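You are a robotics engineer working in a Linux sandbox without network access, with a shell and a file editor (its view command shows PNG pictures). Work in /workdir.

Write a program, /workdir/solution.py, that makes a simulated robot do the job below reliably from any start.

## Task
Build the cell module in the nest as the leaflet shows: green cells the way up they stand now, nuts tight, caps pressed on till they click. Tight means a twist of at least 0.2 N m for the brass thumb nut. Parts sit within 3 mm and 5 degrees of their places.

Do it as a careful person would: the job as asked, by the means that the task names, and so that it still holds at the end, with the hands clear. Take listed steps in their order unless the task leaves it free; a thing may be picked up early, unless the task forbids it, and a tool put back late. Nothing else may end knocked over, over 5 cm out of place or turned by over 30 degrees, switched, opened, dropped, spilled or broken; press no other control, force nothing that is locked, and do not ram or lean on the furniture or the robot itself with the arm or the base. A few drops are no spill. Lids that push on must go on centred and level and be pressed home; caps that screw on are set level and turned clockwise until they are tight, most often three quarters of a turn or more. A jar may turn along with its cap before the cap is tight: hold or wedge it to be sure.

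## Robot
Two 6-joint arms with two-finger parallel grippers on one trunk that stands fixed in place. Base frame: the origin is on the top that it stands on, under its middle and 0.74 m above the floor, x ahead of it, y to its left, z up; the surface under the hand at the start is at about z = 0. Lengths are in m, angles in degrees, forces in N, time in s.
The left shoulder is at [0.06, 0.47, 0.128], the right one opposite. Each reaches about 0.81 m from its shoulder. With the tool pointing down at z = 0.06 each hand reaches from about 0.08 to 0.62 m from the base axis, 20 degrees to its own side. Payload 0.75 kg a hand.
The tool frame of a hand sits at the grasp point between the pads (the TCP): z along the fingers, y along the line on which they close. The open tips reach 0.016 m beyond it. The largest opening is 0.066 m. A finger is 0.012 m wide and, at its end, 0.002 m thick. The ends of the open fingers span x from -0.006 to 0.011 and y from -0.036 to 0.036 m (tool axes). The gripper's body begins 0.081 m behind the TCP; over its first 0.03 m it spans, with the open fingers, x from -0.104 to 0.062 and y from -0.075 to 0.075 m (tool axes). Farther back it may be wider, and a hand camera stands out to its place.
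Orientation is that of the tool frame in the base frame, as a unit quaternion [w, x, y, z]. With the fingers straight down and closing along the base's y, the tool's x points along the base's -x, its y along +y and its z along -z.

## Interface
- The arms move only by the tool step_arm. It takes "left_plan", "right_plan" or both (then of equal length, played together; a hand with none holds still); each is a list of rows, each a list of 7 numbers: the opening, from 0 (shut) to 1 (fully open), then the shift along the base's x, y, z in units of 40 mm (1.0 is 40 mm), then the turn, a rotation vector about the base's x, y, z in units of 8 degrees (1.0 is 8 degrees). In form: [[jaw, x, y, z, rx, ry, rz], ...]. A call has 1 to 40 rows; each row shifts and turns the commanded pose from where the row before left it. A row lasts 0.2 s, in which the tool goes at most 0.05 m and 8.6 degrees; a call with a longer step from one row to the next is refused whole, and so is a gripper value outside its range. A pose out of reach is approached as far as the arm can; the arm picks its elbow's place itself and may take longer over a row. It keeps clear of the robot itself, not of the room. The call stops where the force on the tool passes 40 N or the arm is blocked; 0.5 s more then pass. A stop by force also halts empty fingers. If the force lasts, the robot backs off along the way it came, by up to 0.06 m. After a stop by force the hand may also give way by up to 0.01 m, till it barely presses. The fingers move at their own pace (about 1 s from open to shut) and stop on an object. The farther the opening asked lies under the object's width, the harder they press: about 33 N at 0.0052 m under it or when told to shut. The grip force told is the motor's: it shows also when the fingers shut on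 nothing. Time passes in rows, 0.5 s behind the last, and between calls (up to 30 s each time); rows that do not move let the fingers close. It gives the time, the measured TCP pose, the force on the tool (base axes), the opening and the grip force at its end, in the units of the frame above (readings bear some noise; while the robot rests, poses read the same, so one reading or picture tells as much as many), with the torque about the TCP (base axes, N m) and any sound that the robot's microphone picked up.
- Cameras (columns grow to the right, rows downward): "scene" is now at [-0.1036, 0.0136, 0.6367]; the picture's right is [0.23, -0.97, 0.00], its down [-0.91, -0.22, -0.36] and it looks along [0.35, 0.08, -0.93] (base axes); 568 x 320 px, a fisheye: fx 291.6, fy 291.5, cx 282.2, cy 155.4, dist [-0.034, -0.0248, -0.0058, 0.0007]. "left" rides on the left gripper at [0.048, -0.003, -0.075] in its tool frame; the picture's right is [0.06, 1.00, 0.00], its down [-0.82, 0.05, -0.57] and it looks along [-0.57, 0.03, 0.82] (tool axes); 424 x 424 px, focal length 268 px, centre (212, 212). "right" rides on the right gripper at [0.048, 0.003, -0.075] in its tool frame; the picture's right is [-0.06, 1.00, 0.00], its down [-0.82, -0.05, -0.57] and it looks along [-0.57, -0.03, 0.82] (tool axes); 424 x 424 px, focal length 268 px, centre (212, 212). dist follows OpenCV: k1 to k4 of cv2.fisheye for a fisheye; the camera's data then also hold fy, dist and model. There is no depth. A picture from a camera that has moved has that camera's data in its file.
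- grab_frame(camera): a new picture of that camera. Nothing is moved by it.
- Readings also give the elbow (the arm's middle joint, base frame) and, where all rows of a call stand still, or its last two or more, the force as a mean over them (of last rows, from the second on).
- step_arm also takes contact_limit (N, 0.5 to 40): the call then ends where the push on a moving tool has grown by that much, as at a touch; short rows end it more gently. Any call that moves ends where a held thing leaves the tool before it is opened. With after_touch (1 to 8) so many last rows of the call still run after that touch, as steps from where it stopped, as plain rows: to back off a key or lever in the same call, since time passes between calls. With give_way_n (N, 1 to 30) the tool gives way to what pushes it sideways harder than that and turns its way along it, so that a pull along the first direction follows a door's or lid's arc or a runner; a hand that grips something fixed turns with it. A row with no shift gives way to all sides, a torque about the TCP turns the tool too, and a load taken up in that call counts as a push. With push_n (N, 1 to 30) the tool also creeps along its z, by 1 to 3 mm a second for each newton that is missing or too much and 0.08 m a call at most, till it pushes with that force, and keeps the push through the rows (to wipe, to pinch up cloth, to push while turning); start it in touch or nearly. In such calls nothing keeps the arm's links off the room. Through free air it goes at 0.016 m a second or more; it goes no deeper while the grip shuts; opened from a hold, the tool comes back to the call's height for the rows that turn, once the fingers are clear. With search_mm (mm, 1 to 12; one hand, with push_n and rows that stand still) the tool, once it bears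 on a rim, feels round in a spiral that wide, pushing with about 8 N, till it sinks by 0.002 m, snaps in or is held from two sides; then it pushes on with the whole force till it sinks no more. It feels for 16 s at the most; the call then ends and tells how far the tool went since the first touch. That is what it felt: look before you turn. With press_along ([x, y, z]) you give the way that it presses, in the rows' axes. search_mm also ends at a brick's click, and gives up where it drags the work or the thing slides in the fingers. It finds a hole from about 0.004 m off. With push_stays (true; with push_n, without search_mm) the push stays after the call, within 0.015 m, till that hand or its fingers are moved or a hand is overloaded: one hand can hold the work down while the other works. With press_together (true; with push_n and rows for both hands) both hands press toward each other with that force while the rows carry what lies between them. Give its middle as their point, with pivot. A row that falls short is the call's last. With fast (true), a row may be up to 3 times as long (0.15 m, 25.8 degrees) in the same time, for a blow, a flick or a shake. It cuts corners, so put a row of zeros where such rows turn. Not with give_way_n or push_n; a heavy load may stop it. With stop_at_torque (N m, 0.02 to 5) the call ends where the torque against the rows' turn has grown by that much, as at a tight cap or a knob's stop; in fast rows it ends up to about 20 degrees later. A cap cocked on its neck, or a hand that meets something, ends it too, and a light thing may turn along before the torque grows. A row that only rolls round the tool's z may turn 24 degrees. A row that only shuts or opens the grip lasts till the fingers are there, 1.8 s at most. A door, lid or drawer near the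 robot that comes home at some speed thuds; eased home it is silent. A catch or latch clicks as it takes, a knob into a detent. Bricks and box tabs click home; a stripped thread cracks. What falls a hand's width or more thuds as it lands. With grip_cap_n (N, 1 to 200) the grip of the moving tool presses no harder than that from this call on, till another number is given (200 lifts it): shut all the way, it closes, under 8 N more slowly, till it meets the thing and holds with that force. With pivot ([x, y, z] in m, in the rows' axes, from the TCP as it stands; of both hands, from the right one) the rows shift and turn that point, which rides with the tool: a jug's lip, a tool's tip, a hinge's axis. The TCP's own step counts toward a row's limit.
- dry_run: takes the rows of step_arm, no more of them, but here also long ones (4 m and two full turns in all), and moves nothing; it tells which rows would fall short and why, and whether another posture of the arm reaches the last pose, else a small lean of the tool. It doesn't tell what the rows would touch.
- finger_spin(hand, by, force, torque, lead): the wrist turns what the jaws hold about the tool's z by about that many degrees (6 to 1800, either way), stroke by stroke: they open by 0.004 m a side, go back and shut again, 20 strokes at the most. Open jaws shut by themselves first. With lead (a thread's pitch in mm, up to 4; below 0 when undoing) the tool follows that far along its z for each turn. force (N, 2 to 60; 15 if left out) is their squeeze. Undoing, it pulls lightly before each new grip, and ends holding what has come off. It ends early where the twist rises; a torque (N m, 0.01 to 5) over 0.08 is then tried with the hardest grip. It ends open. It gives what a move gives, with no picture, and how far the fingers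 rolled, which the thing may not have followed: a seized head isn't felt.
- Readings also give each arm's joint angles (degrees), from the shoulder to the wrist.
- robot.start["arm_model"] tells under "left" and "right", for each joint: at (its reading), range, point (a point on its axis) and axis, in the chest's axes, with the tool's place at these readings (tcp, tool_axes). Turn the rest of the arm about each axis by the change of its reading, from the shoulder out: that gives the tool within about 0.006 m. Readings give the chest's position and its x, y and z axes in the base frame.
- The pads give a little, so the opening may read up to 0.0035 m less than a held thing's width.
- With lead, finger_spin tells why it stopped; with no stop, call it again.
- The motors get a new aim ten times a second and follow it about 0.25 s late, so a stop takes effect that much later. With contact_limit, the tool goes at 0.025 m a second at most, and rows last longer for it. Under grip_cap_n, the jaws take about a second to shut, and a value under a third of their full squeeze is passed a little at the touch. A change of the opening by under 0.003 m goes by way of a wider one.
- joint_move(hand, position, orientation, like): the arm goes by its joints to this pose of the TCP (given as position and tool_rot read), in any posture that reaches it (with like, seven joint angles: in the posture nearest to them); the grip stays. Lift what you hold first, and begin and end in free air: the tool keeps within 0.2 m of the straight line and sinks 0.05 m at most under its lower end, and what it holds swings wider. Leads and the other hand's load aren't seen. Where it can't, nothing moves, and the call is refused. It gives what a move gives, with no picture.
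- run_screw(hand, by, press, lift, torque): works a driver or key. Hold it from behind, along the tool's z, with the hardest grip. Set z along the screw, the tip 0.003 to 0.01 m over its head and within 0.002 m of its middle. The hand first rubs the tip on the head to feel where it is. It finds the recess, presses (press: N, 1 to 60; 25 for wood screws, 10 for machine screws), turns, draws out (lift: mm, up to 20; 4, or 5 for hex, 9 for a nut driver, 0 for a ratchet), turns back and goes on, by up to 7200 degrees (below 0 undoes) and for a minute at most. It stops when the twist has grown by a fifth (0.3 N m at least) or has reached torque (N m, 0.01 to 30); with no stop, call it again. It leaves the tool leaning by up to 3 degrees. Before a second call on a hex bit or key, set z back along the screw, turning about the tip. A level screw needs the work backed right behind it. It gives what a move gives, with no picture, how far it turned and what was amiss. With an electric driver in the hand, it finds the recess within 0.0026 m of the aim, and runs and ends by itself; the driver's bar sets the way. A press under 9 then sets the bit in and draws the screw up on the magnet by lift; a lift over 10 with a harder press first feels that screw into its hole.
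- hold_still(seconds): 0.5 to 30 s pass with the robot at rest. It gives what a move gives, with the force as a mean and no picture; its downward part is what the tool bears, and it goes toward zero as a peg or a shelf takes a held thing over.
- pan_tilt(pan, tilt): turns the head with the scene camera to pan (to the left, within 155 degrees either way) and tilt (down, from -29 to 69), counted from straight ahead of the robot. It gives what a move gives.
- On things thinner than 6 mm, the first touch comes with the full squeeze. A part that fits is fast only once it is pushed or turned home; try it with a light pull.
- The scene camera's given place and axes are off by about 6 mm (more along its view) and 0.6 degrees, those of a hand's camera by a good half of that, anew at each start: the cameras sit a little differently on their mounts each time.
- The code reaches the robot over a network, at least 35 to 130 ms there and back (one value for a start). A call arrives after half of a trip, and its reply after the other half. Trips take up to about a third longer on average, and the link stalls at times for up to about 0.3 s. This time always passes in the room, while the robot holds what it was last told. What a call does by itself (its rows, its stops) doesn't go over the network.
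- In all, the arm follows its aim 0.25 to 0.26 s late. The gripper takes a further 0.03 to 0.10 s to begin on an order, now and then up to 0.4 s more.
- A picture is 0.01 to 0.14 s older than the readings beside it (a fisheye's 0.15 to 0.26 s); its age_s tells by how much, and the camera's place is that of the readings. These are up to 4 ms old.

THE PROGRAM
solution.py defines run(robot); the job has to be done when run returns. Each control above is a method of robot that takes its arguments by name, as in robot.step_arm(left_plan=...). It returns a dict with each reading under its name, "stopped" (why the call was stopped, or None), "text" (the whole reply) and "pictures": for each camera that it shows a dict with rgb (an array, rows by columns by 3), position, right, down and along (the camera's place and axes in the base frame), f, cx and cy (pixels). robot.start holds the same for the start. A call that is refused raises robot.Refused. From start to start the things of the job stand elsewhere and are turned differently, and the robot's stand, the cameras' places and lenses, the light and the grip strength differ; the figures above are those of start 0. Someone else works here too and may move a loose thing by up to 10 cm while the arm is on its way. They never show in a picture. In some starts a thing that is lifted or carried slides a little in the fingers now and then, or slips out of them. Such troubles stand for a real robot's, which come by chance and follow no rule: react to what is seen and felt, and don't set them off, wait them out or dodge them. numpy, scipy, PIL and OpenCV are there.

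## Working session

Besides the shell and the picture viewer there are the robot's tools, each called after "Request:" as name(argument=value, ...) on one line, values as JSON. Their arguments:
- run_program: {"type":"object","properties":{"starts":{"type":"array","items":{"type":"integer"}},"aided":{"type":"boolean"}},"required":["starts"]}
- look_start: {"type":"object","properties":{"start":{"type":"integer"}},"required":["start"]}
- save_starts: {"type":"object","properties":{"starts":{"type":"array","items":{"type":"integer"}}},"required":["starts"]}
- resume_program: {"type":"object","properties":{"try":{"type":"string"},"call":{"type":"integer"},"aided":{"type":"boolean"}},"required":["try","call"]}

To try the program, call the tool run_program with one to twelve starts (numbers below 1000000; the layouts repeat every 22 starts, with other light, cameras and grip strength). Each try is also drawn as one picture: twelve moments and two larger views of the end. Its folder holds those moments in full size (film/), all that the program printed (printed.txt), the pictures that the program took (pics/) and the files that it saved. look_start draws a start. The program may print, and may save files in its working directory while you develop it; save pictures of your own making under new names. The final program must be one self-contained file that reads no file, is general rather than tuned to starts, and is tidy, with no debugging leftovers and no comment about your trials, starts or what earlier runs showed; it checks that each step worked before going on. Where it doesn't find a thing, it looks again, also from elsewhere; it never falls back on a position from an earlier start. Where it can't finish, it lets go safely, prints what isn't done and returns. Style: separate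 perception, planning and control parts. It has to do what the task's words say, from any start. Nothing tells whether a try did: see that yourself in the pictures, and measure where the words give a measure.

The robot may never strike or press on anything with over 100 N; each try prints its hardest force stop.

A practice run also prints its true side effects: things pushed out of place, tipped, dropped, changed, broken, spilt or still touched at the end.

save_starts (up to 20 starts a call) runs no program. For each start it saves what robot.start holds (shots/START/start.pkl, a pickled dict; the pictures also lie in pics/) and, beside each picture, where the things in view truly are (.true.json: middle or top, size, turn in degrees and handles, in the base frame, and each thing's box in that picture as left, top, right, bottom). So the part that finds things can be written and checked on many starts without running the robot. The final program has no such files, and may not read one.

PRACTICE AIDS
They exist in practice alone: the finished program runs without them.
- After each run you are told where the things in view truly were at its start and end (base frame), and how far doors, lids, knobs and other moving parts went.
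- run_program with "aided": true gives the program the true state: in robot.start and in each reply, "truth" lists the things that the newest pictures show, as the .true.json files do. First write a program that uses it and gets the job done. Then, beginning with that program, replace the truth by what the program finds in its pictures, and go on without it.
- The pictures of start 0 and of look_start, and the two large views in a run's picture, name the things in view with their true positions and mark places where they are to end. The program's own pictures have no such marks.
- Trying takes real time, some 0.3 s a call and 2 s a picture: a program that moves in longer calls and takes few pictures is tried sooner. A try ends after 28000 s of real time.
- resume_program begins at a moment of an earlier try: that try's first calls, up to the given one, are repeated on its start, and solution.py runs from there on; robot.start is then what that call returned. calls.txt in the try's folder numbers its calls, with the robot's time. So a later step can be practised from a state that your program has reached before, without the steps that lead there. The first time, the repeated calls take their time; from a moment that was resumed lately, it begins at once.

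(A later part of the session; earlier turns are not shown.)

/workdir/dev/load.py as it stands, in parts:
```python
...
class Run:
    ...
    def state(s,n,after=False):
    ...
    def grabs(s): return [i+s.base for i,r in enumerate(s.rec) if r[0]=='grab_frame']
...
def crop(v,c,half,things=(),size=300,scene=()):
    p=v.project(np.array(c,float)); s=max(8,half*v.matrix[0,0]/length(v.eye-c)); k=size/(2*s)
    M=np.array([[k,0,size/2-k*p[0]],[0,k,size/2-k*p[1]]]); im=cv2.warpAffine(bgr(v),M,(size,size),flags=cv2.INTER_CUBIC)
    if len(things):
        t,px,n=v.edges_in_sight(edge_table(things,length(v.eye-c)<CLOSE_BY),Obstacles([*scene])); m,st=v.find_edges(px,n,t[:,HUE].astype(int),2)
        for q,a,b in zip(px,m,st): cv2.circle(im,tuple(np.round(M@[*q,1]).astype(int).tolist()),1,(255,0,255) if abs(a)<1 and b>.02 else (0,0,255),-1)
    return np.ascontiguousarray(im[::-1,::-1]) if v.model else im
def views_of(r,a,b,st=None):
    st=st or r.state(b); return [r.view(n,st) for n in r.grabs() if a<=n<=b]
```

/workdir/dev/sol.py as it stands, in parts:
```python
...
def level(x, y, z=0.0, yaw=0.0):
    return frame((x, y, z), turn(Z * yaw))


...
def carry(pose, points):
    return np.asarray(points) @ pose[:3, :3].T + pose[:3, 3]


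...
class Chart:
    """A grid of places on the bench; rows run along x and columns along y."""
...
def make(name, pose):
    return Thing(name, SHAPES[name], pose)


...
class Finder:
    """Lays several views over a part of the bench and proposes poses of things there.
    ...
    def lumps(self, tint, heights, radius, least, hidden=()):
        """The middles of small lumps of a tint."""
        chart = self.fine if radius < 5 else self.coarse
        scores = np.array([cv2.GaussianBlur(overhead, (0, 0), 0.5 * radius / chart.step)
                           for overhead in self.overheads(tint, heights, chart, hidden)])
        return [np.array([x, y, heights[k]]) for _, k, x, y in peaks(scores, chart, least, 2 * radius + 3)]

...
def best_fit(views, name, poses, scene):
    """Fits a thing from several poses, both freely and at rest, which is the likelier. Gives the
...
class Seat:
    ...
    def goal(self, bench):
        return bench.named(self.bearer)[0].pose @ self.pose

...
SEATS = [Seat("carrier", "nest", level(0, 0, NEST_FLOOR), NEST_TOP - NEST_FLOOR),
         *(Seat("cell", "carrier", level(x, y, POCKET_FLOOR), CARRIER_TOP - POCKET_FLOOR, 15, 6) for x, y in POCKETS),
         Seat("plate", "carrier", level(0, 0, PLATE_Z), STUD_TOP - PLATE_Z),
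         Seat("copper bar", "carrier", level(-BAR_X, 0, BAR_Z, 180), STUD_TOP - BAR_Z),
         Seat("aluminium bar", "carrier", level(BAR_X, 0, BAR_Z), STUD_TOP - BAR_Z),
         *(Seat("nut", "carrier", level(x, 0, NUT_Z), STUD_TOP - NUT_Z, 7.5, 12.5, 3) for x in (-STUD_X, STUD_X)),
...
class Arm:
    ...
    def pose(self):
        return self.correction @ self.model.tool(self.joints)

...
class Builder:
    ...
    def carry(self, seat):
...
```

```bash
cd /workdir; grep -v "bring\|CHECKPOINT" runs/040_start65/log.txt | cut -c1-210 | head -90
```

```text
[374] EVERYWHERE ['copper bar']
[427]   found copper bar 0.71 [184.1 -63.6  11.4] [-96.5  58.7 -41.9] tilt 109
[427]   missing []
[427] PLAN NONE copper bar ['[184.1 -63.6  11.4] [-96.5  58.7 -41.9]']
[427] PLAN nut right cost 0.00 via [  98.5 -156.5    0. ] [ 0.  0. 90.] [138.5 -71.1   0. ] [ 0.  0. 76.] lean 0 0 grip [ 0.  0. 20.] [  0. 180.   0.] open 40 40
[429]   confirm nut True 0.86 first 0.86 [ 0.18  0.45 -0.    0.   -0.   -0.  ]
[434]     shut 25.6 [-0.6 -1.1  5.1]
[435]   set_down [  98.5 -156.5    0. ] [ 0.  0. 90.]
[437]   sight 0.84 moved [ 0.19  0.07 -0.31 -0.   -0.05 -0.01] slack [-0. -0.  0.] off [ 0.52 -0.04 48.2   0.07 -0.16  0.29]
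[444]   confirm nut True 0.85 first 0.85 [-1.72  0.58  0.    0.   -0.   -0.  ]
[444] PLAN NONE copper bar ['[184.1 -63.6  11.4] [-96.5  58.7 -41.9]']
[444] PLAN NONE copper bar ['[184.1 -63.6  11.4] [-96.5  58.7 -41.9]']
[446]   confirm copper bar True 0.58 first 0.58 [-0.66 -0.45  0.26 -0.33  0.77  0.03]
[451]   FORGET copper bar [183.5 -64.   11.6] [-97.2  59.1 -41.5]
[461]   found copper bar 0.76 [170.3 -71.5  -0. ] [ -0.    0.  -62.8] tilt 0
[461] PLAN copper bar left cost 0.74 final [170.3 -71.5  -0. ] [ -0.    0.  -62.8] lean 0 0 grip [-10.5   0.   29. ] [  0. 180.   0.] open 24 24
[464]   confirm copper bar True 0.85 first 0.85 [ 0.14 -0.14  0.    0.    0.   -0.05]
[469]     shut 8.7 [ 1.1 -6.7  5.3]
[472]   sight 0.76 moved [ 0.01 -0.15  0.14  0.11 -0.36  0.55] slack [-0.75 -0.05  0.62] off [ 0.71 -1.42 57.43  0.5  -0.14 -0.77]
[474]   sight 0.83 moved [ 0.04 -0.02 -0.03  0.08 -0.07  0.03] slack [-0.31 -0.36  0.38] off [-0.75 -1.88 30.99 -0.12 -0.1   0.02]
[477]   sight 0.77 moved [-0.31  0.16 -0.06 -0.12 -0.49 -0.29] slack [-0.66 -0.26  0.49] off [ 0.36  0.48  0.47  0.09 -0.19  0.52]
[481]   over copper bar 0.84 [-0.27  0.04  0.37 -0.21  0.6  -0.82] side 0.9 up 0.4 ptp 0.6 slack [-0.04 -0.44  0.65]
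[490]   over copper bar 0.82 [-0.38 -0.    0.53 -0.15  0.66 -0.84] side 1.1 up 0.6 ptp 0.5 slack [0. 0. 0.]
[490] PLAN aluminium bar right cost 0.06 final [ 371.  -213.8    4.7] [   9.8    1.8 -174.2] lean 7 0 grip [-15.5   0.   29. ] [180.  -0.   0.] open 24 24
[492]   confirm aluminium bar True 0.47 first 0.34 [-0.13 -1.02 -4.74 -1.47  6.36 -0.58]
[497]     shut 8.0 [-0.7 -0.4  4.3]
[500]   sight 0.62 moved [ 1.6  -0.32  1.79  0.12  4.67 -0.38] slack [-0.04  0.29  0.11] off [ 1.89 -2.32 58.91 -4.66 -0.38  0.33]
[502]   sight 0.59 moved [ 0.46  0.02  0.12 -0.    0.74 -0.01] slack [ 0.2   0.04 -0.03] off [ 1.84 -0.84 26.86 -1.03  0.41  0.16]
[506]   >> step_arm stopped in row 7 (right hand): the held thing left the tool; the commanded 
[506] SETBACK the aluminium bar slipped out of the fingers
[506]   FORGET aluminium bar [268.3 -47.5  81.8] [ -0.3  -0.1 -89.4]
[518]   over aluminium bar 0.17 [ 0.98  0.12 -1.4   2.04 -0.71 -0.76] side 1.6 up -1.0 ptp 3.6 slack [0. 0. 0.]
[528]   over aluminium bar 0.16 [ 1.52  0.2  -1.17  2.09 -1.2  -0.23] side 1.7 up -0.8 ptp 3.8 slack [0. 0. 0.]
[528] EVERYWHERE ['aluminium bar']
[584]   missing ['aluminium bar']
[595]   over aluminium bar 0.13 [ 1.54  0.28 -1.78  1.38  0.61 -0.49] side 2.0 up -1.5 ptp 2.4 slack [0. 0. 0.]
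[606]   over aluminium bar 0.17 [ 1.74  0.04 -1.56  1.61 -0.31 -0.39] side 2.0 up -1.2 ptp 2.7 slack [0. 0. 0.]
[606] EVERYWHERE ['aluminium bar']
[662]   missing ['aluminium bar']
[662] SETBACK the aluminium bar cannot be found
[672]   over aluminium bar 0.13 [ 1.21  0.25 -1.4   1.14 -0.32 -0.64] side 1.8 up -1.2 ptp 2.0 slack [0. 0. 0.]
[683]   over aluminium bar 0.15 [ 1.76  0.11 -1.81  1.85  0.34 -0.37] side 2.1 up -1.5 ptp 3.1 slack [0. 0. 0.]
[683] EVERYWHERE ['aluminium bar']
[736]   missing ['aluminium bar']
[736] SETBACK the aluminium bar cannot be found
[746]   over aluminium bar 0.13 [ 1.09  0.42 -1.58  1.66  0.61 -0.83] side 1.9 up -1.3 ptp 2.9 slack [0. 0. 0.]
[757]   over aluminium bar 0.15 [ 1.52 -0.03 -1.79  2.2   0.1  -0.84] side 2.2 up -1.4 ptp 3.6 slack [0. 0. 0.]
[757] EVERYWHERE ['aluminium bar']
[814]   missing ['aluminium bar']
[814] SETBACK the aluminium bar cannot be found
[824]   over aluminium bar 0.13 [ 1.16  0.1  -1.83  1.6   0.3  -0.72] side 1.8 up -1.5 ptp 2.7 slack [0. 0. 0.]
[835]   over aluminium bar 0.16 [ 1.43  0.41 -1.88  1.7  -0.33 -0.37] side 1.8 up -1.6 ptp 2.9 slack [0. 0. 0.]
[835] EVERYWHERE ['aluminium bar']
[891]   missing ['aluminium bar']
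[891] SETBACK the aluminium bar cannot be found
[901]   over aluminium bar 0.20 [ 0.6   0.38 -0.59  1.96 -1.37  0.17] side 0.9 up -0.2 ptp 3.7 slack [0. 0. 0.]
[912]   over aluminium bar 0.13 [ 1.78 -0.03 -1.7   1.24  0.55 -0.95] side 2.6 up -1.5 ptp 2.2 slack [0. 0. 0.]
[912] EVERYWHERE ['aluminium bar']
[965]   missing ['aluminium bar']
[965] SETBACK the aluminium bar cannot be found
[975]   over aluminium bar 0.17 [ 1.11  0.02 -1.46  2.06 -0.89 -0.36] side 1.4 up -1.1 ptp 3.7 slack [0. 0. 0.]
[985]   over aluminium bar 0.17 [ 1.67  0.17 -1.71  1.9  -0.18 -0.71] side 2.3 up -1.3 ptp 3.1 slack [0. 0. 0.]
[985] EVERYWHERE ['aluminium bar']
[1043]   missing ['aluminium bar']
[1043] SETBACK the aluminium bar cannot be found
[1053]   over aluminium bar 0.14 [ 1.19  0.16 -0.83  2.71 -0.26 -0.52] side 1.6 up -0.3 ptp 4.5 slack [0. 0. 0.]
[1063]   over aluminium bar 0.16 [ 1.6   0.12 -1.54  2.2  -1.51 -0.32] side 1.8 up -1.1 ptp 4.1 slack [0. 0. 0.]
[1063] EVERYWHERE ['aluminium bar']
[1121]   missing ['aluminium bar']
[1121] SETBACK the aluminium bar cannot be found
[1131]   over aluminium bar 0.14 [ 1.05  0.38 -1.65  1.25  0.52 -1.11] side 2.0 up -1.4 ptp 2.2 slack [0. 0. 0.]
[1141]   over aluminium bar 0.13 [ 1.3   0.3  -1.56  1.94 -0.42 -0.7 ] side 1.9 up -1.2 ptp 3.3 slack [0. 0. 0.]
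[1141] EVERYWHERE ['aluminium bar']
[1141] SETBACK the aluminium bar cannot be found
[1151]   over aluminium bar 0.14 [ 1.22  0.05 -2.02  1.16 -1.57 -0.59] side 1.7 up -1.8 ptp 2.5 slack [0. 0. 0.]
[1162]   over aluminium bar 0.16 [ 1.62  0.27 -1.33  1.85 -0.36 -0.61] side 2.1 up -1.0 ptp 3.1 slack [0. 0. 0.]
[1162] EVERYWHERE ['aluminium bar']
[1162] SETBACK the aluminium bar cannot be found
[1172]   over aluminium bar 0.12 [ 1.07  0.28 -1.52  1.42 -0.14 -1.1 ] side 2.0 up -1.3 ptp 2.3 slack [0. 0. 0.]
[1182]   over aluminium bar 0.16 [ 1.54  0.16 -2.06  1.64 -1.76 -0.34] side 1.8 up -1.7 ptp 3.3 slack [0. 0. 0.]
[1182] EVERYWHERE ['aluminium bar']
[1182] SETBACK the aluminium bar cannot be found
[1192]   over aluminium bar 0.16 [ 0.9   0.32 -1.57  1.45 -0.56 -0.79] side 1.6 up -1.3 ptp 2.5 slack [0. 0. 0.]
[1202]   over aluminium bar 0.16 [ 1.58  0.1  -2.17  1.38 -0.98 -0.43] side 1.9 up -1.9 ptp 2.6 slack [0. 0. 0.]
[1202] EVERYWHERE ['aluminium bar']
[1202] SETBACK the aluminium bar cannot be found
[1212]   over aluminium bar 0.13 [ 1.05  0.6  -0.44  1.83  0.93 -0.39] side 1.5 up -0.1 ptp 3.3 slack [0. 0. 0.]
[1222]   over aluminium bar 0.17 [ 1.97  0.11 -2.34  2.1   1.05 -0.44] side 2.6 up -1.9 ptp 3.8 slack [0. 0. 0.]
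[1222]   found aluminium bar 0.72 [261.3 -71.6  81. ] [-0.  -0.  56.1] tilt 0
[1222] PLAN aluminium bar right cost 0.82 final [261.3 -71.6  81. ] [-0.  -0.  56.1] lean 0 0 grip [-15.2   1.2  29. ] [173.9 -46.6   0. ] open 24 24
```

View /workdir/runs/040_start65/film.png

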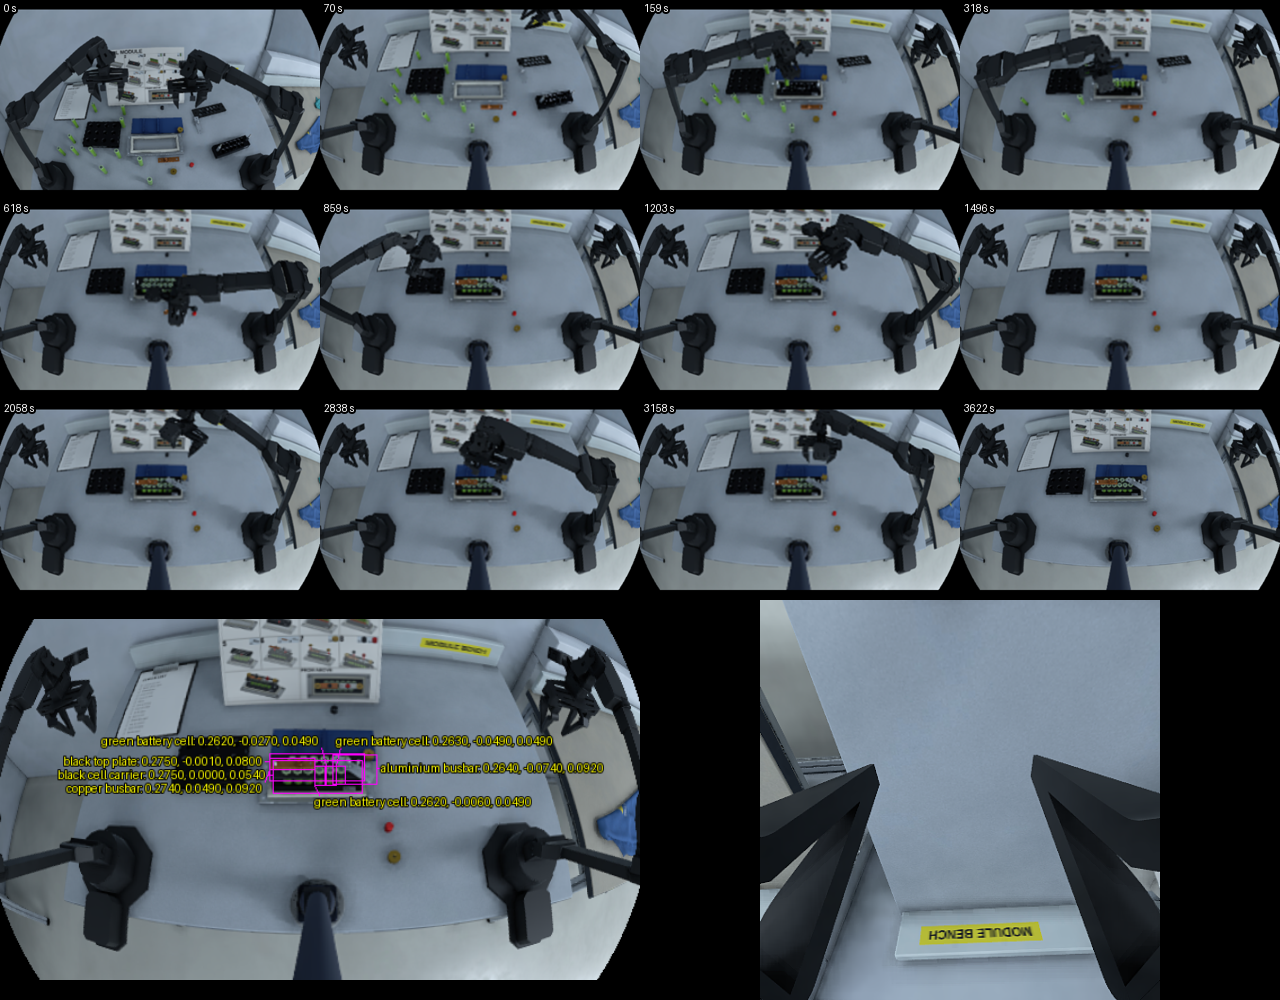

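```bash
cd /workdir && cp -r src bak/src_14; awk -F'[][]' '$2>=490 && $2<=507' runs/040_start65/log.txt | cut -c1-200;  awk -F'[][]' '$2>=1222' runs/040_start65/log.txt | grep -v "bring\|CHECKPOINT" | cut -c1-210 | head -30; cat src/30_views.py
```

```text
[490]   over copper bar 0.82 [-0.38 -0.    0.53 -0.15  0.66 -0.84] side 1.1 up 0.6 ptp 0.5 slack [0. 0. 0.]
[490] CHECKPOINT 15 aluminium bar t=0 cpu 25
[490] PLAN aluminium bar right cost 0.06 final [ 371.  -213.8    4.7] [   9.8    1.8 -174.2] lean 7 0 grip [-15.5   0.   29. ] [180.  -0.   0.] open 24 24
[492]   confirm aluminium bar True 0.47 first 0.34 [-0.13 -1.02 -4.74 -1.47  6.36 -0.58]
[497]     shut 8.0 [-0.7 -0.4  4.3]
[500]   sight 0.62 moved [ 1.6  -0.32  1.79  0.12  4.67 -0.38] slack [-0.04  0.29  0.11] off [ 1.89 -2.32 58.91 -4.66 -0.38  0.33]
[501]     bring [ 1.72 -0.42 27.01 -0.47  0.35  0.21] [ 8.3 16.3  0.7]
[502]   sight 0.59 moved [ 0.46  0.02  0.12 -0.    0.74 -0.01] slack [ 0.2   0.04 -0.03] off [ 1.84 -0.84 26.86 -1.03  0.41  0.16]
[503]     bring [ 1.1  -0.3  21.82 -0.3   0.25 -0.28] [ 7.6 14.9  0.2]
[504]     bring [ 0.77 -1.16 21.16 -0.11 -0.08  0.14] [ 8.4 15.4  0. ]
[505]     bring [-1.1  -1.   18.75 -0.04  0.19  0.16] [-1.5 -4.3 -1.4]
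[506]   >> step_arm stopped in row 7 (right hand): the held thing left the tool; the commanded 
[506] SETBACK the aluminium bar slipped out of the fingers
[506]   FORGET aluminium bar [268.3 -47.5  81.8] [ -0.3  -0.1 -89.4]
[506] CHECKPOINT 15 aluminium bar t=765 cpu 27
[1222]   over aluminium bar 0.17 [ 1.97  0.11 -2.34  2.1   1.05 -0.44] side 2.6 up -1.9 ptp 3.8 slack [0. 0. 0.]
[1222]   found aluminium bar 0.72 [261.3 -71.6  81. ] [-0.  -0.  56.1] tilt 0
[1222] PLAN aluminium bar right cost 0.82 final [261.3 -71.6  81. ] [-0.  -0.  56.1] lean 0 0 grip [-15.2   1.2  29. ] [173.9 -46.6   0. ] open 24 24
[1225]   confirm aluminium bar True 0.62 first 0.62 [-0.11 -0.23 -0.11  0.72  0.   -0.45]
[1230]     shut 0.2 [-0.7 -2.2  2.1]
[1233]     shut 0.0 [ 3.   5.5 -4.7]
[1234] SETBACK the fingers missed the aluminium bar
[1234]   FORGET aluminium bar [261.2 -71.8  80.9] [ 0.7 -0.4 55.6]
[1256] EVERYWHERE ['aluminium bar']
[1256] SETBACK the aluminium bar cannot be found
[1277] EVERYWHERE ['aluminium bar']
[1277] SETBACK the aluminium bar cannot be found
[1297] EVERYWHERE ['aluminium bar']
[1297] SETBACK the aluminium bar cannot be found
[1317] EVERYWHERE ['aluminium bar']
[1317] SETBACK the aluminium bar cannot be found
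[1337] EVERYWHERE ['aluminium bar']
[1337] SETBACK the aluminium bar cannot be found
[1359] EVERYWHERE ['aluminium bar']
[1359] SETBACK the aluminium bar cannot be found
[1379] EVERYWHERE ['aluminium bar']
[1379] SETBACK the aluminium bar cannot be found
# ======================================================================================
# Perception: pictures, and fitting the edges of known shapes to them
# ======================================================================================

# By how many pixels an edge of each hue is seen too far out.
EDGE_BIAS = np.array([{"dark": -0.5, "green": -0.6, "blue": -0.9}.get(name, 0.0) for name in HUE_NAMES])
EDGE_NOISE = 0.35
VIEW_SPREAD = np.array([0.4, 0.4, 0.4, 0.1, 0.1, 0.1])
CLOSE_BY = 215.0


BENCH = Chart((-30, -560), (620, 580), 2.0)


def dark_spots(image):
    """How much darker each pixel is than a small ring all around it."""
    bright = image.max(2) + 0.15
    spots = np.zeros_like(bright)
    for radius in (3, 4.5, 7):
        around = np.zeros((17, 17), np.uint8)
        around[tuple((8 + radius * spokes(12)[:, :2]).round().astype(int).T)] = 1
        darkest, brightest = cv2.erode(bright, around), cv2.dilate(bright, around)
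        spots = np.maximum(spots, (1 - bright / darkest) * ramp(darkest, 0.55, 0.7) * ramp(darkest / brightest, 0.6, 0.8))
    return cv2.GaussianBlur(cv2.dilate(ramp(spots, 0.05, 0.25), np.ones((2, 2))), (0, 0), 0.8)


def bright_lines(image):
    """How much each pixel lies on a thin line that is brighter than both its sides."""
    above = cv2.morphologyEx(image.min(2), cv2.MORPH_TOPHAT, np.ones((6, 6), np.uint8))
    return cv2.GaussianBlur(cv2.dilate(ramp(above, 0.06, 0.22), np.ones((3, 3))), (0, 0), 0.8)


def likeness(image, tint):
    """How much each pixel looks like a tint, from 0 to 1."""
    red, green, blue = np.moveaxis(image, -1, 0) + 0.03
    if tint == "spot":
        return dark_spots(image)
    if tint == "line":
        return bright_lines(image)
    if tint == "glint":
        return ramp(cv2.dilate(green, np.ones((3, 3))), 0.45, 0.7)
    if tint == "dark":
        return ramp(np.maximum(np.maximum(red, green), blue), 0.55, 0.4) * ramp(blue - red, 0.2, 0.12)
    if tint == "grey":
        return ramp(green, 0.45, 0.6) * ramp(np.abs(red - blue) / green, 0.3, 0.2)
    if tint == "paper":
        return ramp(red, 1.1, 1.25)
    if tint == "blue":
        return ramp(blue / red, 1.3, 1.6) * ramp(blue, 0.2, 0.3)
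    if tint == "cream":
        return ramp(red / blue, 1.04, 1.12) * ramp(red / blue, 1.5, 1.35) * ramp(green, 0.8, 1.0)
    if tint == "green":
        return ramp(green / blue, 1.08, 1.18) * ramp(green / red, 1.0, 1.04) * ramp(green, 0.2, 0.3)
    warm = ramp(red / blue, 1.35, 1.7) * ramp(red, 0.2, 0.3)
    yellowness = (green - blue) / np.maximum(red - blue, 1e-3)
    if tint == "brass":
        return warm * ramp(yellowness, 0.5, 0.6) * ramp(yellowness, 1.05, 0.95)
    if tint == "copper":
        return warm * ramp(yellowness, 0.14, 0.22) * ramp(yellowness, 0.6, 0.5)
    return warm * ramp(yellowness, 0.2, 0.12)


def camera_pose(picture):
    axes = Rotation.from_matrix(np.array([picture[k] for k in ("right", "down", "along")]).T)
    return frame(1000 * np.array(picture["position"]), axes.as_matrix())


def straightened(picture):
    """A picture as a pinhole camera would take it: colours, valid pixels, camera matrix."""
    rgb = picture["rgb"].astype(np.float32)
    matrix = np.array([[picture["f"], 0, picture["cx"] - 0.5],
                       [0, picture.get("fy", picture["f"]), picture["cy"] - 0.5], [0, 0, 1]])
    if "dist" not in picture:
        return rgb, np.ones(rgb.shape[:2], bool), matrix
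    wide = np.array([[picture["f"], 0, 380], [0, picture["f"], 220], [0, 0, 1]])
    maps = cv2.fisheye.initUndistortRectifyMap(matrix, np.array(picture["dist"], float), np.eye(3),
                                               wide, (760, 440), cv2.CV_32FC1)
    valid = cv2.remap(np.ones(rgb.shape[:2], np.float32), *maps, cv2.INTER_LINEAR) > 0.99
    return cv2.remap(rgb, *maps, cv2.INTER_CUBIC, borderMode=cv2.BORDER_REPLICATE), valid, wide


class View:
    """A picture, scaled so that the bench is (1, 1, 1), and the pose of its camera."""

    def __init__(self, picture, others, model=None, joints=None, opening=FULL_OPENING):
        rgb, self.valid, self.matrix = straightened(picture)
        self.image = cv2.GaussianBlur(np.maximum(rgb, 0), (0, 0), 0.7)
        self.size = np.array(self.image.shape[1::-1])
        self.model, self.joints, self.opening = model, joints, opening
        self.unsettled = camera_pose(picture)
        self.slack = np.zeros(6)
        self.others, self.tints = others, {}
        self.update()
        self.image /= self.bench_colour()

    def bench_colour(self):
        pixels = self.project(BENCH.points(0)[::3, ::3].reshape(-1, 3))
        columns, rows = pixels[self.shows(pixels)].round().astype(int).T
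        colours = self.image[rows, columns]
        grey = (colours.min(1) > 0.65 * colours.max(1)) & (colours.mean(1) > 60)
        return np.median(colours[grey], axis=0) if grey.sum() > 20 else np.float32(140)

    def update(self):
        """Takes over a new calibration or a new slack, the error of this one view."""
        if self.model is not None:
            self.unsettled = self.model.camera(self.joints)
        self.pose = nudged(self.unsettled, self.slack)
        self.eye = self.pose[:3, 3]
        self.clear = self.valid & ~self.silhouette(self.others, 2)
        if self.model is not None:
            self.tool = self.pose @ inverse(self.model.camera_in_tool())
            self.fingers = Thing("fingers", fingers_shape(round(self.opening)), self.tool)
            self.clear &= ~self.silhouette([self.fingers], 3)

    def between_fingers(self):
        """The same view for things in the hand, which may lie in front of the fingers."""
        view = copy.copy(self)
        view.clear = self.valid
        return view

    def project(self, points):
        """Pixels of points in the base frame; those behind the camera fall far outside."""
        local = (points - self.eye) @ self.pose[:3, :3]
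        flat = local[..., :2] / np.maximum(local[..., 2:], 1e-3)
        return np.clip(flat * self.matrix.diagonal()[:2] + self.matrix[:2, 2], -1e4, 1e4)

    def lay(self, layer, chart, z):
        """A layer of this view, laid onto a chart at height z."""
        plane = np.array([[0, chart.step, chart.low[0]], [chart.step, 0, chart.low[1]], [0, 0, z], [0, 0, 1]])
        return cv2.warpPerspective(layer, self.matrix @ inverse(self.pose)[:3] @ plane, chart.shape[::-1],
                                   flags=cv2.INTER_LINEAR | cv2.WARP_INVERSE_MAP)

    def tinted(self, tint, where=...):
        """The likeness to a tint, of the whole picture or at some rows and columns."""
        if tint not in self.tints:
            self.tints[tint] = np.round(255 * likeness(self.image, tint)).astype(np.uint8)
        return self.tints[tint][where] / np.float32(255)

    def bench_weight(self):
        """How much each pixel tells about the bench: steep and near sight lines count most."""
        pixels = np.dstack([*np.indices(self.size[::-1], np.float32)[::-1], np.ones(self.size[::-1], np.float32)])
        down = -unit(pixels @ (self.pose[:3, :3] @ np.linalg.inv(self.matrix)).T)[..., 2]
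        return (self.clear * ramp(down, 0.3, 0.55) * down * 300 / self.eye[2]).astype(np.float16)

    def shows(self, pixels, border=4):
        """Whether the pixels lie in the picture and beside the hand's own fingers."""
        inside = ((pixels > border) & (pixels < self.size - 1 - border)).all(-1)
        columns, rows = np.moveaxis(np.where(inside[..., None], pixels, 0).round().astype(int), -1, 0)
        return inside & self.clear[rows, columns]

    def silhouette(self, things, grow=0):
        mask = np.zeros(self.image.shape[:2], np.uint8)
        for thing in things:
            for solid in thing.shape.solids:
                corners = carry(thing.pose, solid.corners)
                depth = (corners - self.eye) @ self.pose[:3, 2]
                ahead, behind = depth > 10, depth <= 10
                share = (depth[ahead, None] - 10) / (depth[ahead, None] - depth[behind])
                cut = corners[ahead, None] + share[..., None] * (corners[behind] - corners[ahead, None])
                if ahead.any():
                    pixels = self.project(np.vstack([corners[ahead], cut.reshape(-1, 3)]))
                    hull = cv2.convexHull(np.round(8 * pixels).astype(np.int32))
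                    cv2.fillConvexPoly(mask, hull, 1, shift=3)
        return cv2.dilate(mask, np.ones((2 * grow + 1,) * 2, np.uint8)) > 0

    def edges_in_sight(self, table, obstacles):
        """The edge samples that this view shows, with their pixels and outward normals."""
        table = facing_edges(table, self.eye)
        table = table[self.shows(self.project(table[:, POINT]))]
        table = table[~obstacles.hide(self.eye, table[:, POINT])]
        across = np.cross(table[:, ALONG], table[:, POINT] - self.eye)
        across *= np.where(dot(across, table[:, OUT]) < 0, -1, 1)[:, None]
        return table, self.project(table[:, POINT]), unit((across @ self.pose[:3, :3])[:, :2])

    def find_edges(self, pixels, normals, hues, reach):
        """How far along its normal each edge truly lies, and how strong it is."""
        if not len(pixels):
            return np.zeros(0), np.zeros(0)
        steps = np.arange(-reach - 1, reach + 1.01, 0.5)
        line = pixels[:, None] + steps[:, None] * normals[:, None]
        sideways = normals[:, None, ::-1] * (-1, 1)
        colours = sum(cv2.remap(self.image, (line + k * sideways).astype(np.float32), None,
                                cv2.INTER_CUBIC, borderMode=cv2.BORDER_REPLICATE) for k in (-1, 0, 1))
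        changes = (colours[:, :-2] - colours[:, 2:]) / 3
        fall = np.einsum("nsc,nc->ns", changes, HUE_MIXES[hues])
        either, every = (hues == HUE_NAMES.index(name) for name in ("either", "any"))
        fall[either], fall[every] = np.abs(fall[either]), 0.6 * length(changes[every])
        before, here, after, steps = fall[:, :-2], fall[:, 1:-1], fall[:, 2:], steps[2:-2]
        peaks = np.where((here >= before) & (here > after), np.maximum(here, 0), 0)
        best = np.arange(len(pixels)), (peaks * np.exp(-0.8 * (steps / reach) ** 2)).argmax(1)
        curve = np.minimum(before[best] - 2 * here[best] + after[best], -1e-6)
        fine = np.clip(0.25 * (before[best] - after[best]) / curve, -0.25, 0.25)
        return steps[best[1]] + fine - EDGE_BIAS[hues], peaks[best]


class Guess:
    """What is known of a thing's pose before a fit: a spread along and about the axes of a pivot."""

    def __init__(self, thing, spread, pivot=None):
        self.thing, self.pose = thing, thing.pose
        pivot = frame(thing.pose[:3, 3]) if pivot is None else pivot
        lever = np.eye(6)
        lever[:3, 3:] = np.radians(np.cross(np.eye(3), pivot[:3, 3] - thing.pose[:3, 3]).T)
        scaled = np.kron(np.eye(2), pivot[:3, :3].T) @ lever / np.asarray(spread, float)[:, None]
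        self.weight = scaled.T @ scaled

    def pull(self):
        return self.weight @ step_between(self.thing.pose, self.pose)


def sliding(thing, spread=10.0, yaw=10.0):
    """The thing keeps its height and its tilt."""
    return Guess(thing, (spread, spread, 0.02, 0.01, 0.01, yaw))


def floating(thing, spread=10.0, angle=20.0):
    return Guess(thing, [spread] * 3 + [angle] * 3)


class Matches:
    """The edges of some things in one view: how far off they are, and how that changes
    when a thing or the view is nudged."""

    def __init__(self, view, things, table, obstacles, reach):
        table, pixels, normals = view.edges_in_sight(table, obstacles)
        self.owners = table[:, OWNER].astype(int)
        self.misses, strengths = view.find_edges(pixels, normals, table[:, HUE].astype(int), reach)
        self.weights = (ramp(strengths, 0.012, 0.07) / (EDGE_NOISE * reach) ** 2
                        / (1 + (self.misses / (0.3 * reach)) ** 2) ** 2)
        self.met = ramp(strengths, 0.012, 0.03) * ramp(np.abs(self.misses), 1.3, 0.5)
        points = table[:, POINT]
        self.lengths = length(np.cross(table[:, ALONG], unit(points - view.eye)))
        slopes = dot(view.project(points + 0.01 * np.eye(3)[:, None]) - pixels, normals).T / 0.01
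        origins = np.array([thing.pose[:3, 3] for thing in things])[self.owners]
        self.of_thing = np.hstack([slopes, np.radians(np.cross(points - origins, slopes))])
        self.of_view = -np.hstack([slopes, np.radians(np.cross(points - view.eye, slopes))])


def all_matches(views, things, scene, reach):
    close = [length(view.eye - things[0].centre) < CLOSE_BY for view in views]
    tables, obstacles = {flag: edge_table(things, flag) for flag in set(close)}, Obstacles(scene)
    return [Matches(view, things, tables[flag], obstacles, reach) for view, flag in zip(views, close)]


def agreement(views, things, scene):
    """For each thing the share of its edges that the views confirm, and how many they show.
    Foreshortened edges count less."""
    met, seen = np.zeros(len(things)), np.zeros(len(things))
    for matches in all_matches(views, things, scene, 2):
        met += np.bincount(matches.owners, matches.met * matches.lengths, len(things))
        seen += np.bincount(matches.owners, matches.lengths, len(things))
    return met / np.maximum(seen, 1), seen


def fit(views, guesses, scene, reaches):
    """Moves each guessed thing until its edges meet those in the views. The scene hides what
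    lies behind it, and each reach (pixels) is one round."""
    things = [guess.thing for guess in guesses]
    for reach in reaches:
        normal = np.array([guess.weight for guess in guesses])
        gradient = np.array([guess.pull() for guess in guesses])
        for matches in all_matches(views, things, scene, reach):
            weights = (np.arange(len(things))[:, None] == matches.owners) * matches.weights
            weighted = weights[:, None] * matches.of_thing.T
            normal += weighted @ matches.of_thing
            gradient += weighted @ matches.misses
        for thing, step in zip(things, np.linalg.solve(normal, gradient[..., None])[..., 0]):
            thing.pose = nudged(thing.pose, step)


def adjust(views, guesses, scene, reaches, models=(), view_spread=VIEW_SPREAD):
    """Like fit, but the views and the given arm models move along with the things."""
    things = [guess.thing for guess in guesses]
    count = len(ArmModel.ERROR_SPREAD)
    view_at, model_at = 6 * len(things), 6 * (len(things) + len(views))
    for reach in reaches:
        normal = block_diag(*(guess.weight for guess in guesses), *(np.diag(view_spread ** -2.0) for _ in views),
                            *(np.diag(model.ERROR_SPREAD ** -2) for model in models))
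        gradient = np.concatenate([*(guess.pull() for guess in guesses),
                                   *(-view.slack / view_spread ** 2 for view in views),
                                   *(-model.errors / model.ERROR_SPREAD ** 2 for model in models)])
        for number, (view, matches) in enumerate(zip(views, all_matches(views, things, scene, reach))):
            rows = np.zeros((len(matches.owners), len(gradient)))
            np.put_along_axis(rows, 6 * matches.owners[:, None] + np.arange(6), matches.of_thing, 1)
            rows[:, view_at + 6 * number:][:, :6] = matches.of_view
            if view.model in models:
                effects = matches.of_view @ view.model.effects(view.joints)
                rows[:, model_at + count * models.index(view.model):][:, :count] = effects
            used = np.flatnonzero(rows.any(0))
            weighted = rows[:, used] * matches.weights[:, None]
            normal[np.ix_(used, used)] += weighted.T @ rows[:, used]
            gradient[used] += weighted.T @ matches.misses
        step = np.linalg.solve(normal, gradient)
        for number, thing in enumerate(things):
            thing.pose = nudged(thing.pose, step[6 * number:][:6])
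        for number, model in enumerate(models):
            model.errors = model.errors + step[model_at + count * number:][:count]
        for number, view in enumerate(views):
            view.slack = view.slack + step[view_at + 6 * number:][:6]
            view.update()
```

```bash
cd /workdir/dev && cat > a1.py <<'E'
from load import *
R=Run('040_start65'); b=R.state(506); vs=views_of(R,507,528,b)
t=make('aluminium bar',level(261.3,-71.6,81,-124))
ims=[crop(v,t.centre,70,[],320) for v in vs]
cv2.imwrite('/workdir/tmp/m.png',np.vstack([np.hstack(ims[:4]),np.hstack(ims[4:8])]))
for k in (0,4):
    v=vs[k:k+4]; print(best_fit(v,t.name,[t.pose],b.bench.things)[0],best_fit(v,t.name,[t.pose@level(0,0,0,180)],b.bench.things)[0])
    place=SEATS[15].goal(b.bench)[:3,3]
    for fl in (54,72):
        f=Finder(v,Chart(place[:2]-170,place[:2]+170,2.0),fl); hidden=[x for x in b.bench.things if x.name in ("leaflet", "cell", "nut")]
        print(fl,[tuple(s.round(0).tolist()) for s in f.lumps("spot", np.arange(2, 40, 2.5), 1.5, 0.12, hidden)])
        print(fl,[tuple(s.round(0).tolist()) for s in f.lumps("spot", np.arange(2, 40, 2.5), 1.5, 0.12, hidden[:1])])
print(carry(t.pose,[(35,0,3),(-37,0,3)]))
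E
python a1.py
```

```text
Traceback (most recent call last):
  File "/workdir/dev/a1.py", line 5, in <module>
    cv2.imwrite('/workdir/tmp/m.png',np.vstack([np.hstack(ims[:4]),np.hstack(ims[4:8])]))
                                     ~~~~~~~~~^^^^^^^^^^^^^^^^^^^^^^^^^^^^^^^^^^^^^^^^^^
ValueError: all the input array dimensions except for the concatenation axis must match exactly, but along dimension 1, the array at index 0 has size 1280 and the array at index 1 has size 960
```

View /workdir/tmp/m.png

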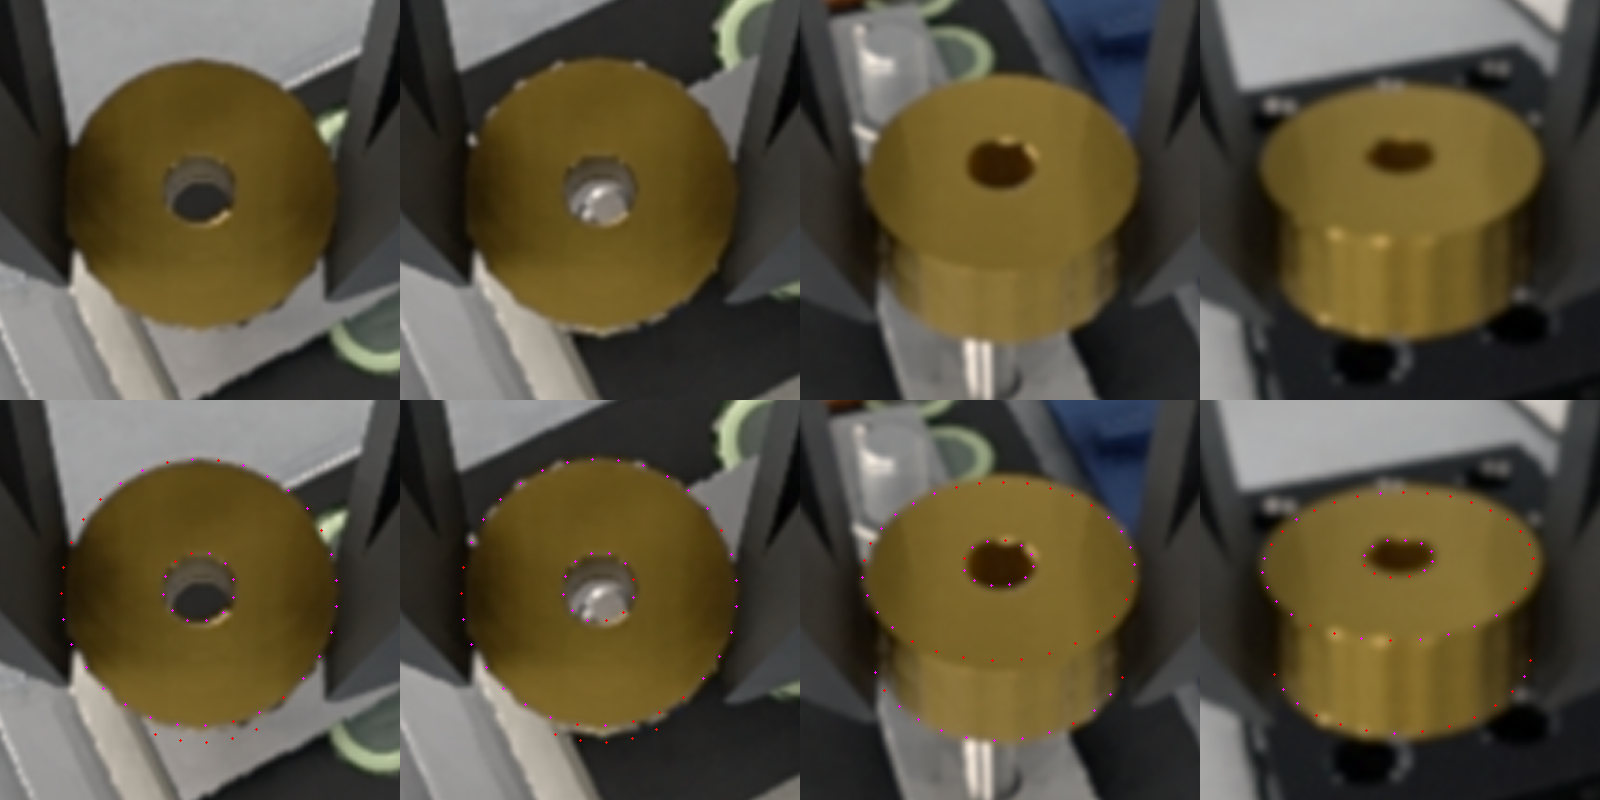

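```bash
cd /workdir/dev && python - <<'E'
from load import *
R=Run('040_start65'); print(R.base,[n for n in R.grabs() if 500<n<535])
E
sed -i 's/^cv2.imwrite/ims+=ims[:1]*(8-len(ims)); cv2.imwrite/' a1.py; python a1.py
```

```text
427 [507, 510, 512, 514, 517, 525, 527, 530, 534]
0.04922527224293562 0.043451615002074014
54 [(124.0, -45.0, 24.0), (118.0, -47.0, 40.0), (184.0, -133.0, 37.0), (138.0, -85.0, 40.0), (186.0, -127.0, 22.0), (232.0, -91.0, 40.0), (324.0, -177.0, 2.0), (306.0, -169.0, 14.0), (166.0, -5.0, 34.0), (298.0, -165.0, 20.0), (316.0, -173.0, 7.0), (130.0, -43.0, 7.0), (184.0, -121.0, 2.0), (292.0, -163.0, 24.0), (188.0, -43.0, 40.0), (210.0, -49.0, 37.0), (200.0, -47.0, 22.0), (164.0, -11.0, 22.0), (162.0, -17.0, 4.0), (224.0, -91.0, 24.0), (144.0, -87.0, 30.0), (218.0, -93.0, 12.0), (150.0, -89.0, 17.0), (212.0, -95.0, 2.0), (158.0, -93.0, 2.0), (188.0, -51.0, 27.0), (164.0, -89.0, 30.0), (256.0, -99.0, 34.0), (162.0, -81.0, 17.0), (188.0, -59.0, 14.0), (160.0, -73.0, 4.0), (188.0, -67.0, 2.0), (166.0, -95.0, 40.0), (184.0, -141.0, 37.0), (194.0, -45.0, 12.0), (124.0, -55.0, 34.0), (250.0, -103.0, 17.0)]
54 [(124.0, -45.0, 24.0), (118.0, -47.0, 40.0), (184.0, -133.0, 37.0), (292.0, -139.0, 34.0), (302.0, -135.0, 20.0), (312.0, -131.0, 7.0), (288.0, 47.0, 14.0), (296.0, 47.0, 2.0), (186.0, -127.0, 22.0), (324.0, -177.0, 2.0), (296.0, -109.0, 2.0), (306.0, -169.0, 14.0), (166.0, -5.0, 34.0), (138.0, -85.0, 40.0), (298.0, -165.0, 20.0), (316.0, -173.0, 7.0), (130.0, -43.0, 7.0), (184.0, -121.0, 2.0), (292.0, -163.0, 24.0), (164.0, -11.0, 22.0), (128.0, -85.0, 37.0), (232.0, -89.0, 40.0), (126.0, -165.0, 34.0), (226.0, -91.0, 27.0), (162.0, -17.0, 4.0), (220.0, -93.0, 17.0), (278.0, 47.0, 32.0), (144.0, -87.0, 30.0), (214.0, -95.0, 4.0), (150.0, -89.0, 17.0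), (256.0, -99.0, 34.0), (120.0, -163.0, 20.0), (158.0, -93.0, 2.0), (210.0, -49.0, 37.0), (188.0, -43.0, 40.0), (188.0, -51.0, 27.0), (164.0, -89.0, 30.0), (162.0, -81.0, 17.0), (188.0, -59.0, 14.0), (194.0, -47.0, 12.0)]
72 [(124.0, -45.0, 7.0), (116.0, -47.0, 27.0), (184.0, -139.0, 37.0), (110.0, -49.0, 40.0), (136.0, -85.0, 24.0), (184.0, -129.0, 7.0), (170.0, 5.0, 40.0), (234.0, -89.0, 24.0), (222.0, -51.0, 37.0), (240.0, -87.0, 37.0), (130.0, -83.0, 37.0), (168.0, -1.0, 27.0), (166.0, -7.0, 12.0), (298.0, -165.0, 2.0), (228.0, -91.0, 14.0), (188.0, -37.0, 30.0), (290.0, -161.0, 7.0), (186.0, -31.0, 40.0), (214.0, -51.0, 24.0), (206.0, -49.0, 12.0), (186.0, -43.0, 22.0), (200.0, -47.0, 4.0), (142.0, -87.0, 14.0), (222.0, -93.0, 2.0), (148.0, -89.0, 2.0), (262.0, -95.0, 34.0), (256.0, -99.0, 17.0), (166.0, -101.0, 32.0), (164.0, -89.0, 12.0), (188.0, -49.0, 12.0), (162.0, -83.0, 2.0), (186.0, -55.0, 2.0), (168.0, -107.0, 40.0), (184.0, -147.0, 40.0), (136.0, -77.0, 34.0), (176.0, -57.0, 34.0), (164.0, -13.0, 2.0), (124.0, -55.0, 17.0)]
72 [(124.0, -45.0, 7.0), (116.0, -47.0, 27.0), (266.0, 49.0, 34.0), (184.0, -139.0, 37.0), (110.0, -49.0, 40.0), (184.0, -129.0, 7.0), (170.0, 5.0, 40.0), (302.0, -135.0, 2.0), (292.0, -139.0, 17.0), (282.0, 47.0, 7.0), (240.0, -87.0, 37.0), (130.0, -83.0, 37.0), (168.0, -1.0, 27.0), (166.0, -7.0, 12.0), (136.0, -85.0, 24.0), (298.0, -165.0, 2.0), (278.0, -145.0, 34.0), (290.0, -161.0, 7.0), (132.0, -167.0, 32.0), (126.0, -165.0, 17.0), (136.0, -65.0, 40.0), (132.0, -77.0, 27.0), (232.0, -89.0, 22.0), (120.0, -163.0, 2.0), (226.0, -91.0, 10.0), (142.0, -87.0, 14.0), (286.0, -141.0, 24.0), (148.0, -89.0, 2.0), (262.0, -95.0, 34.0), (220.0, -51.0, 34.0), (188.0, -31.0, 40.0), (188.0, -39.0, 27.0), (166.0, -101.0, 32.0), (134.0, -71.0, 34.0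), (164.0, -89.0, 12.0), (188.0, -47.0, 14.0), (206.0, -49.0, 12.0), (256.0, -99.0, 17.0), (188.0, -55.0, 2.0), (162.0, -83.0, 2.0)]
0.0 0.0
54 [(148.0, -29.0, 14.0), (170.0, -71.0, 4.0), (162.0, -57.0, 30.0), (166.0, -65.0, 14.0), (340.0, -19.0, 2.0), (326.0, -17.0, 40.0), (158.0, -51.0, 40.0), (332.0, -19.0, 10.0), (268.0, 115.0, 27.0), (268.0, 123.0, 20.0), (268.0, 105.0, 37.0), (318.0, -17.0, 34.0), (200.0, -81.0, 10.0), (142.0, -23.0, 40.0)]
54 [(148.0, -29.0, 14.0), (170.0, -71.0, 4.0), (162.0, -57.0, 30.0), (166.0, -65.0, 14.0), (340.0, -19.0, 2.0), (326.0, -17.0, 40.0), (158.0, -51.0, 40.0), (332.0, -19.0, 10.0), (268.0, 115.0, 27.0), (268.0, 123.0, 20.0), (268.0, 105.0, 37.0), (318.0, -17.0, 34.0), (200.0, -81.0, 10.0), (142.0, -23.0, 40.0)]
72 [(164.0, -61.0, 4.0), (158.0, -49.0, 24.0), (320.0, -17.0, 40.0), (144.0, -23.0, 37.0), (328.0, -17.0, 20.0), (268.0, 117.0, 7.0), (160.0, -55.0, 14.0), (268.0, 107.0, 17.0), (270.0, 123.0, 30.0), (154.0, -43.0, 34.0), (270.0, 87.0, 40.0), (268.0, 99.0, 27.0), (178.0, -57.0, 24.0), (336.0, -17.0, 10.0)]
72 [(164.0, -61.0, 4.0), (158.0, -49.0, 24.0), (320.0, -17.0, 40.0), (144.0, -23.0, 37.0), (328.0, -17.0, 20.0), (268.0, 117.0, 7.0), (160.0, -55.0, 14.0), (268.0, 107.0, 17.0), (270.0, 123.0, 30.0), (154.0, -43.0, 34.0), (270.0, 87.0, 40.0), (268.0, 99.0, 27.0), (178.0, -57.0, 24.0), (336.0, -17.0, 10.0)]
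[[ 241.73 -100.62   84.  ]
 [ 281.99  -40.93   84.  ]]
```

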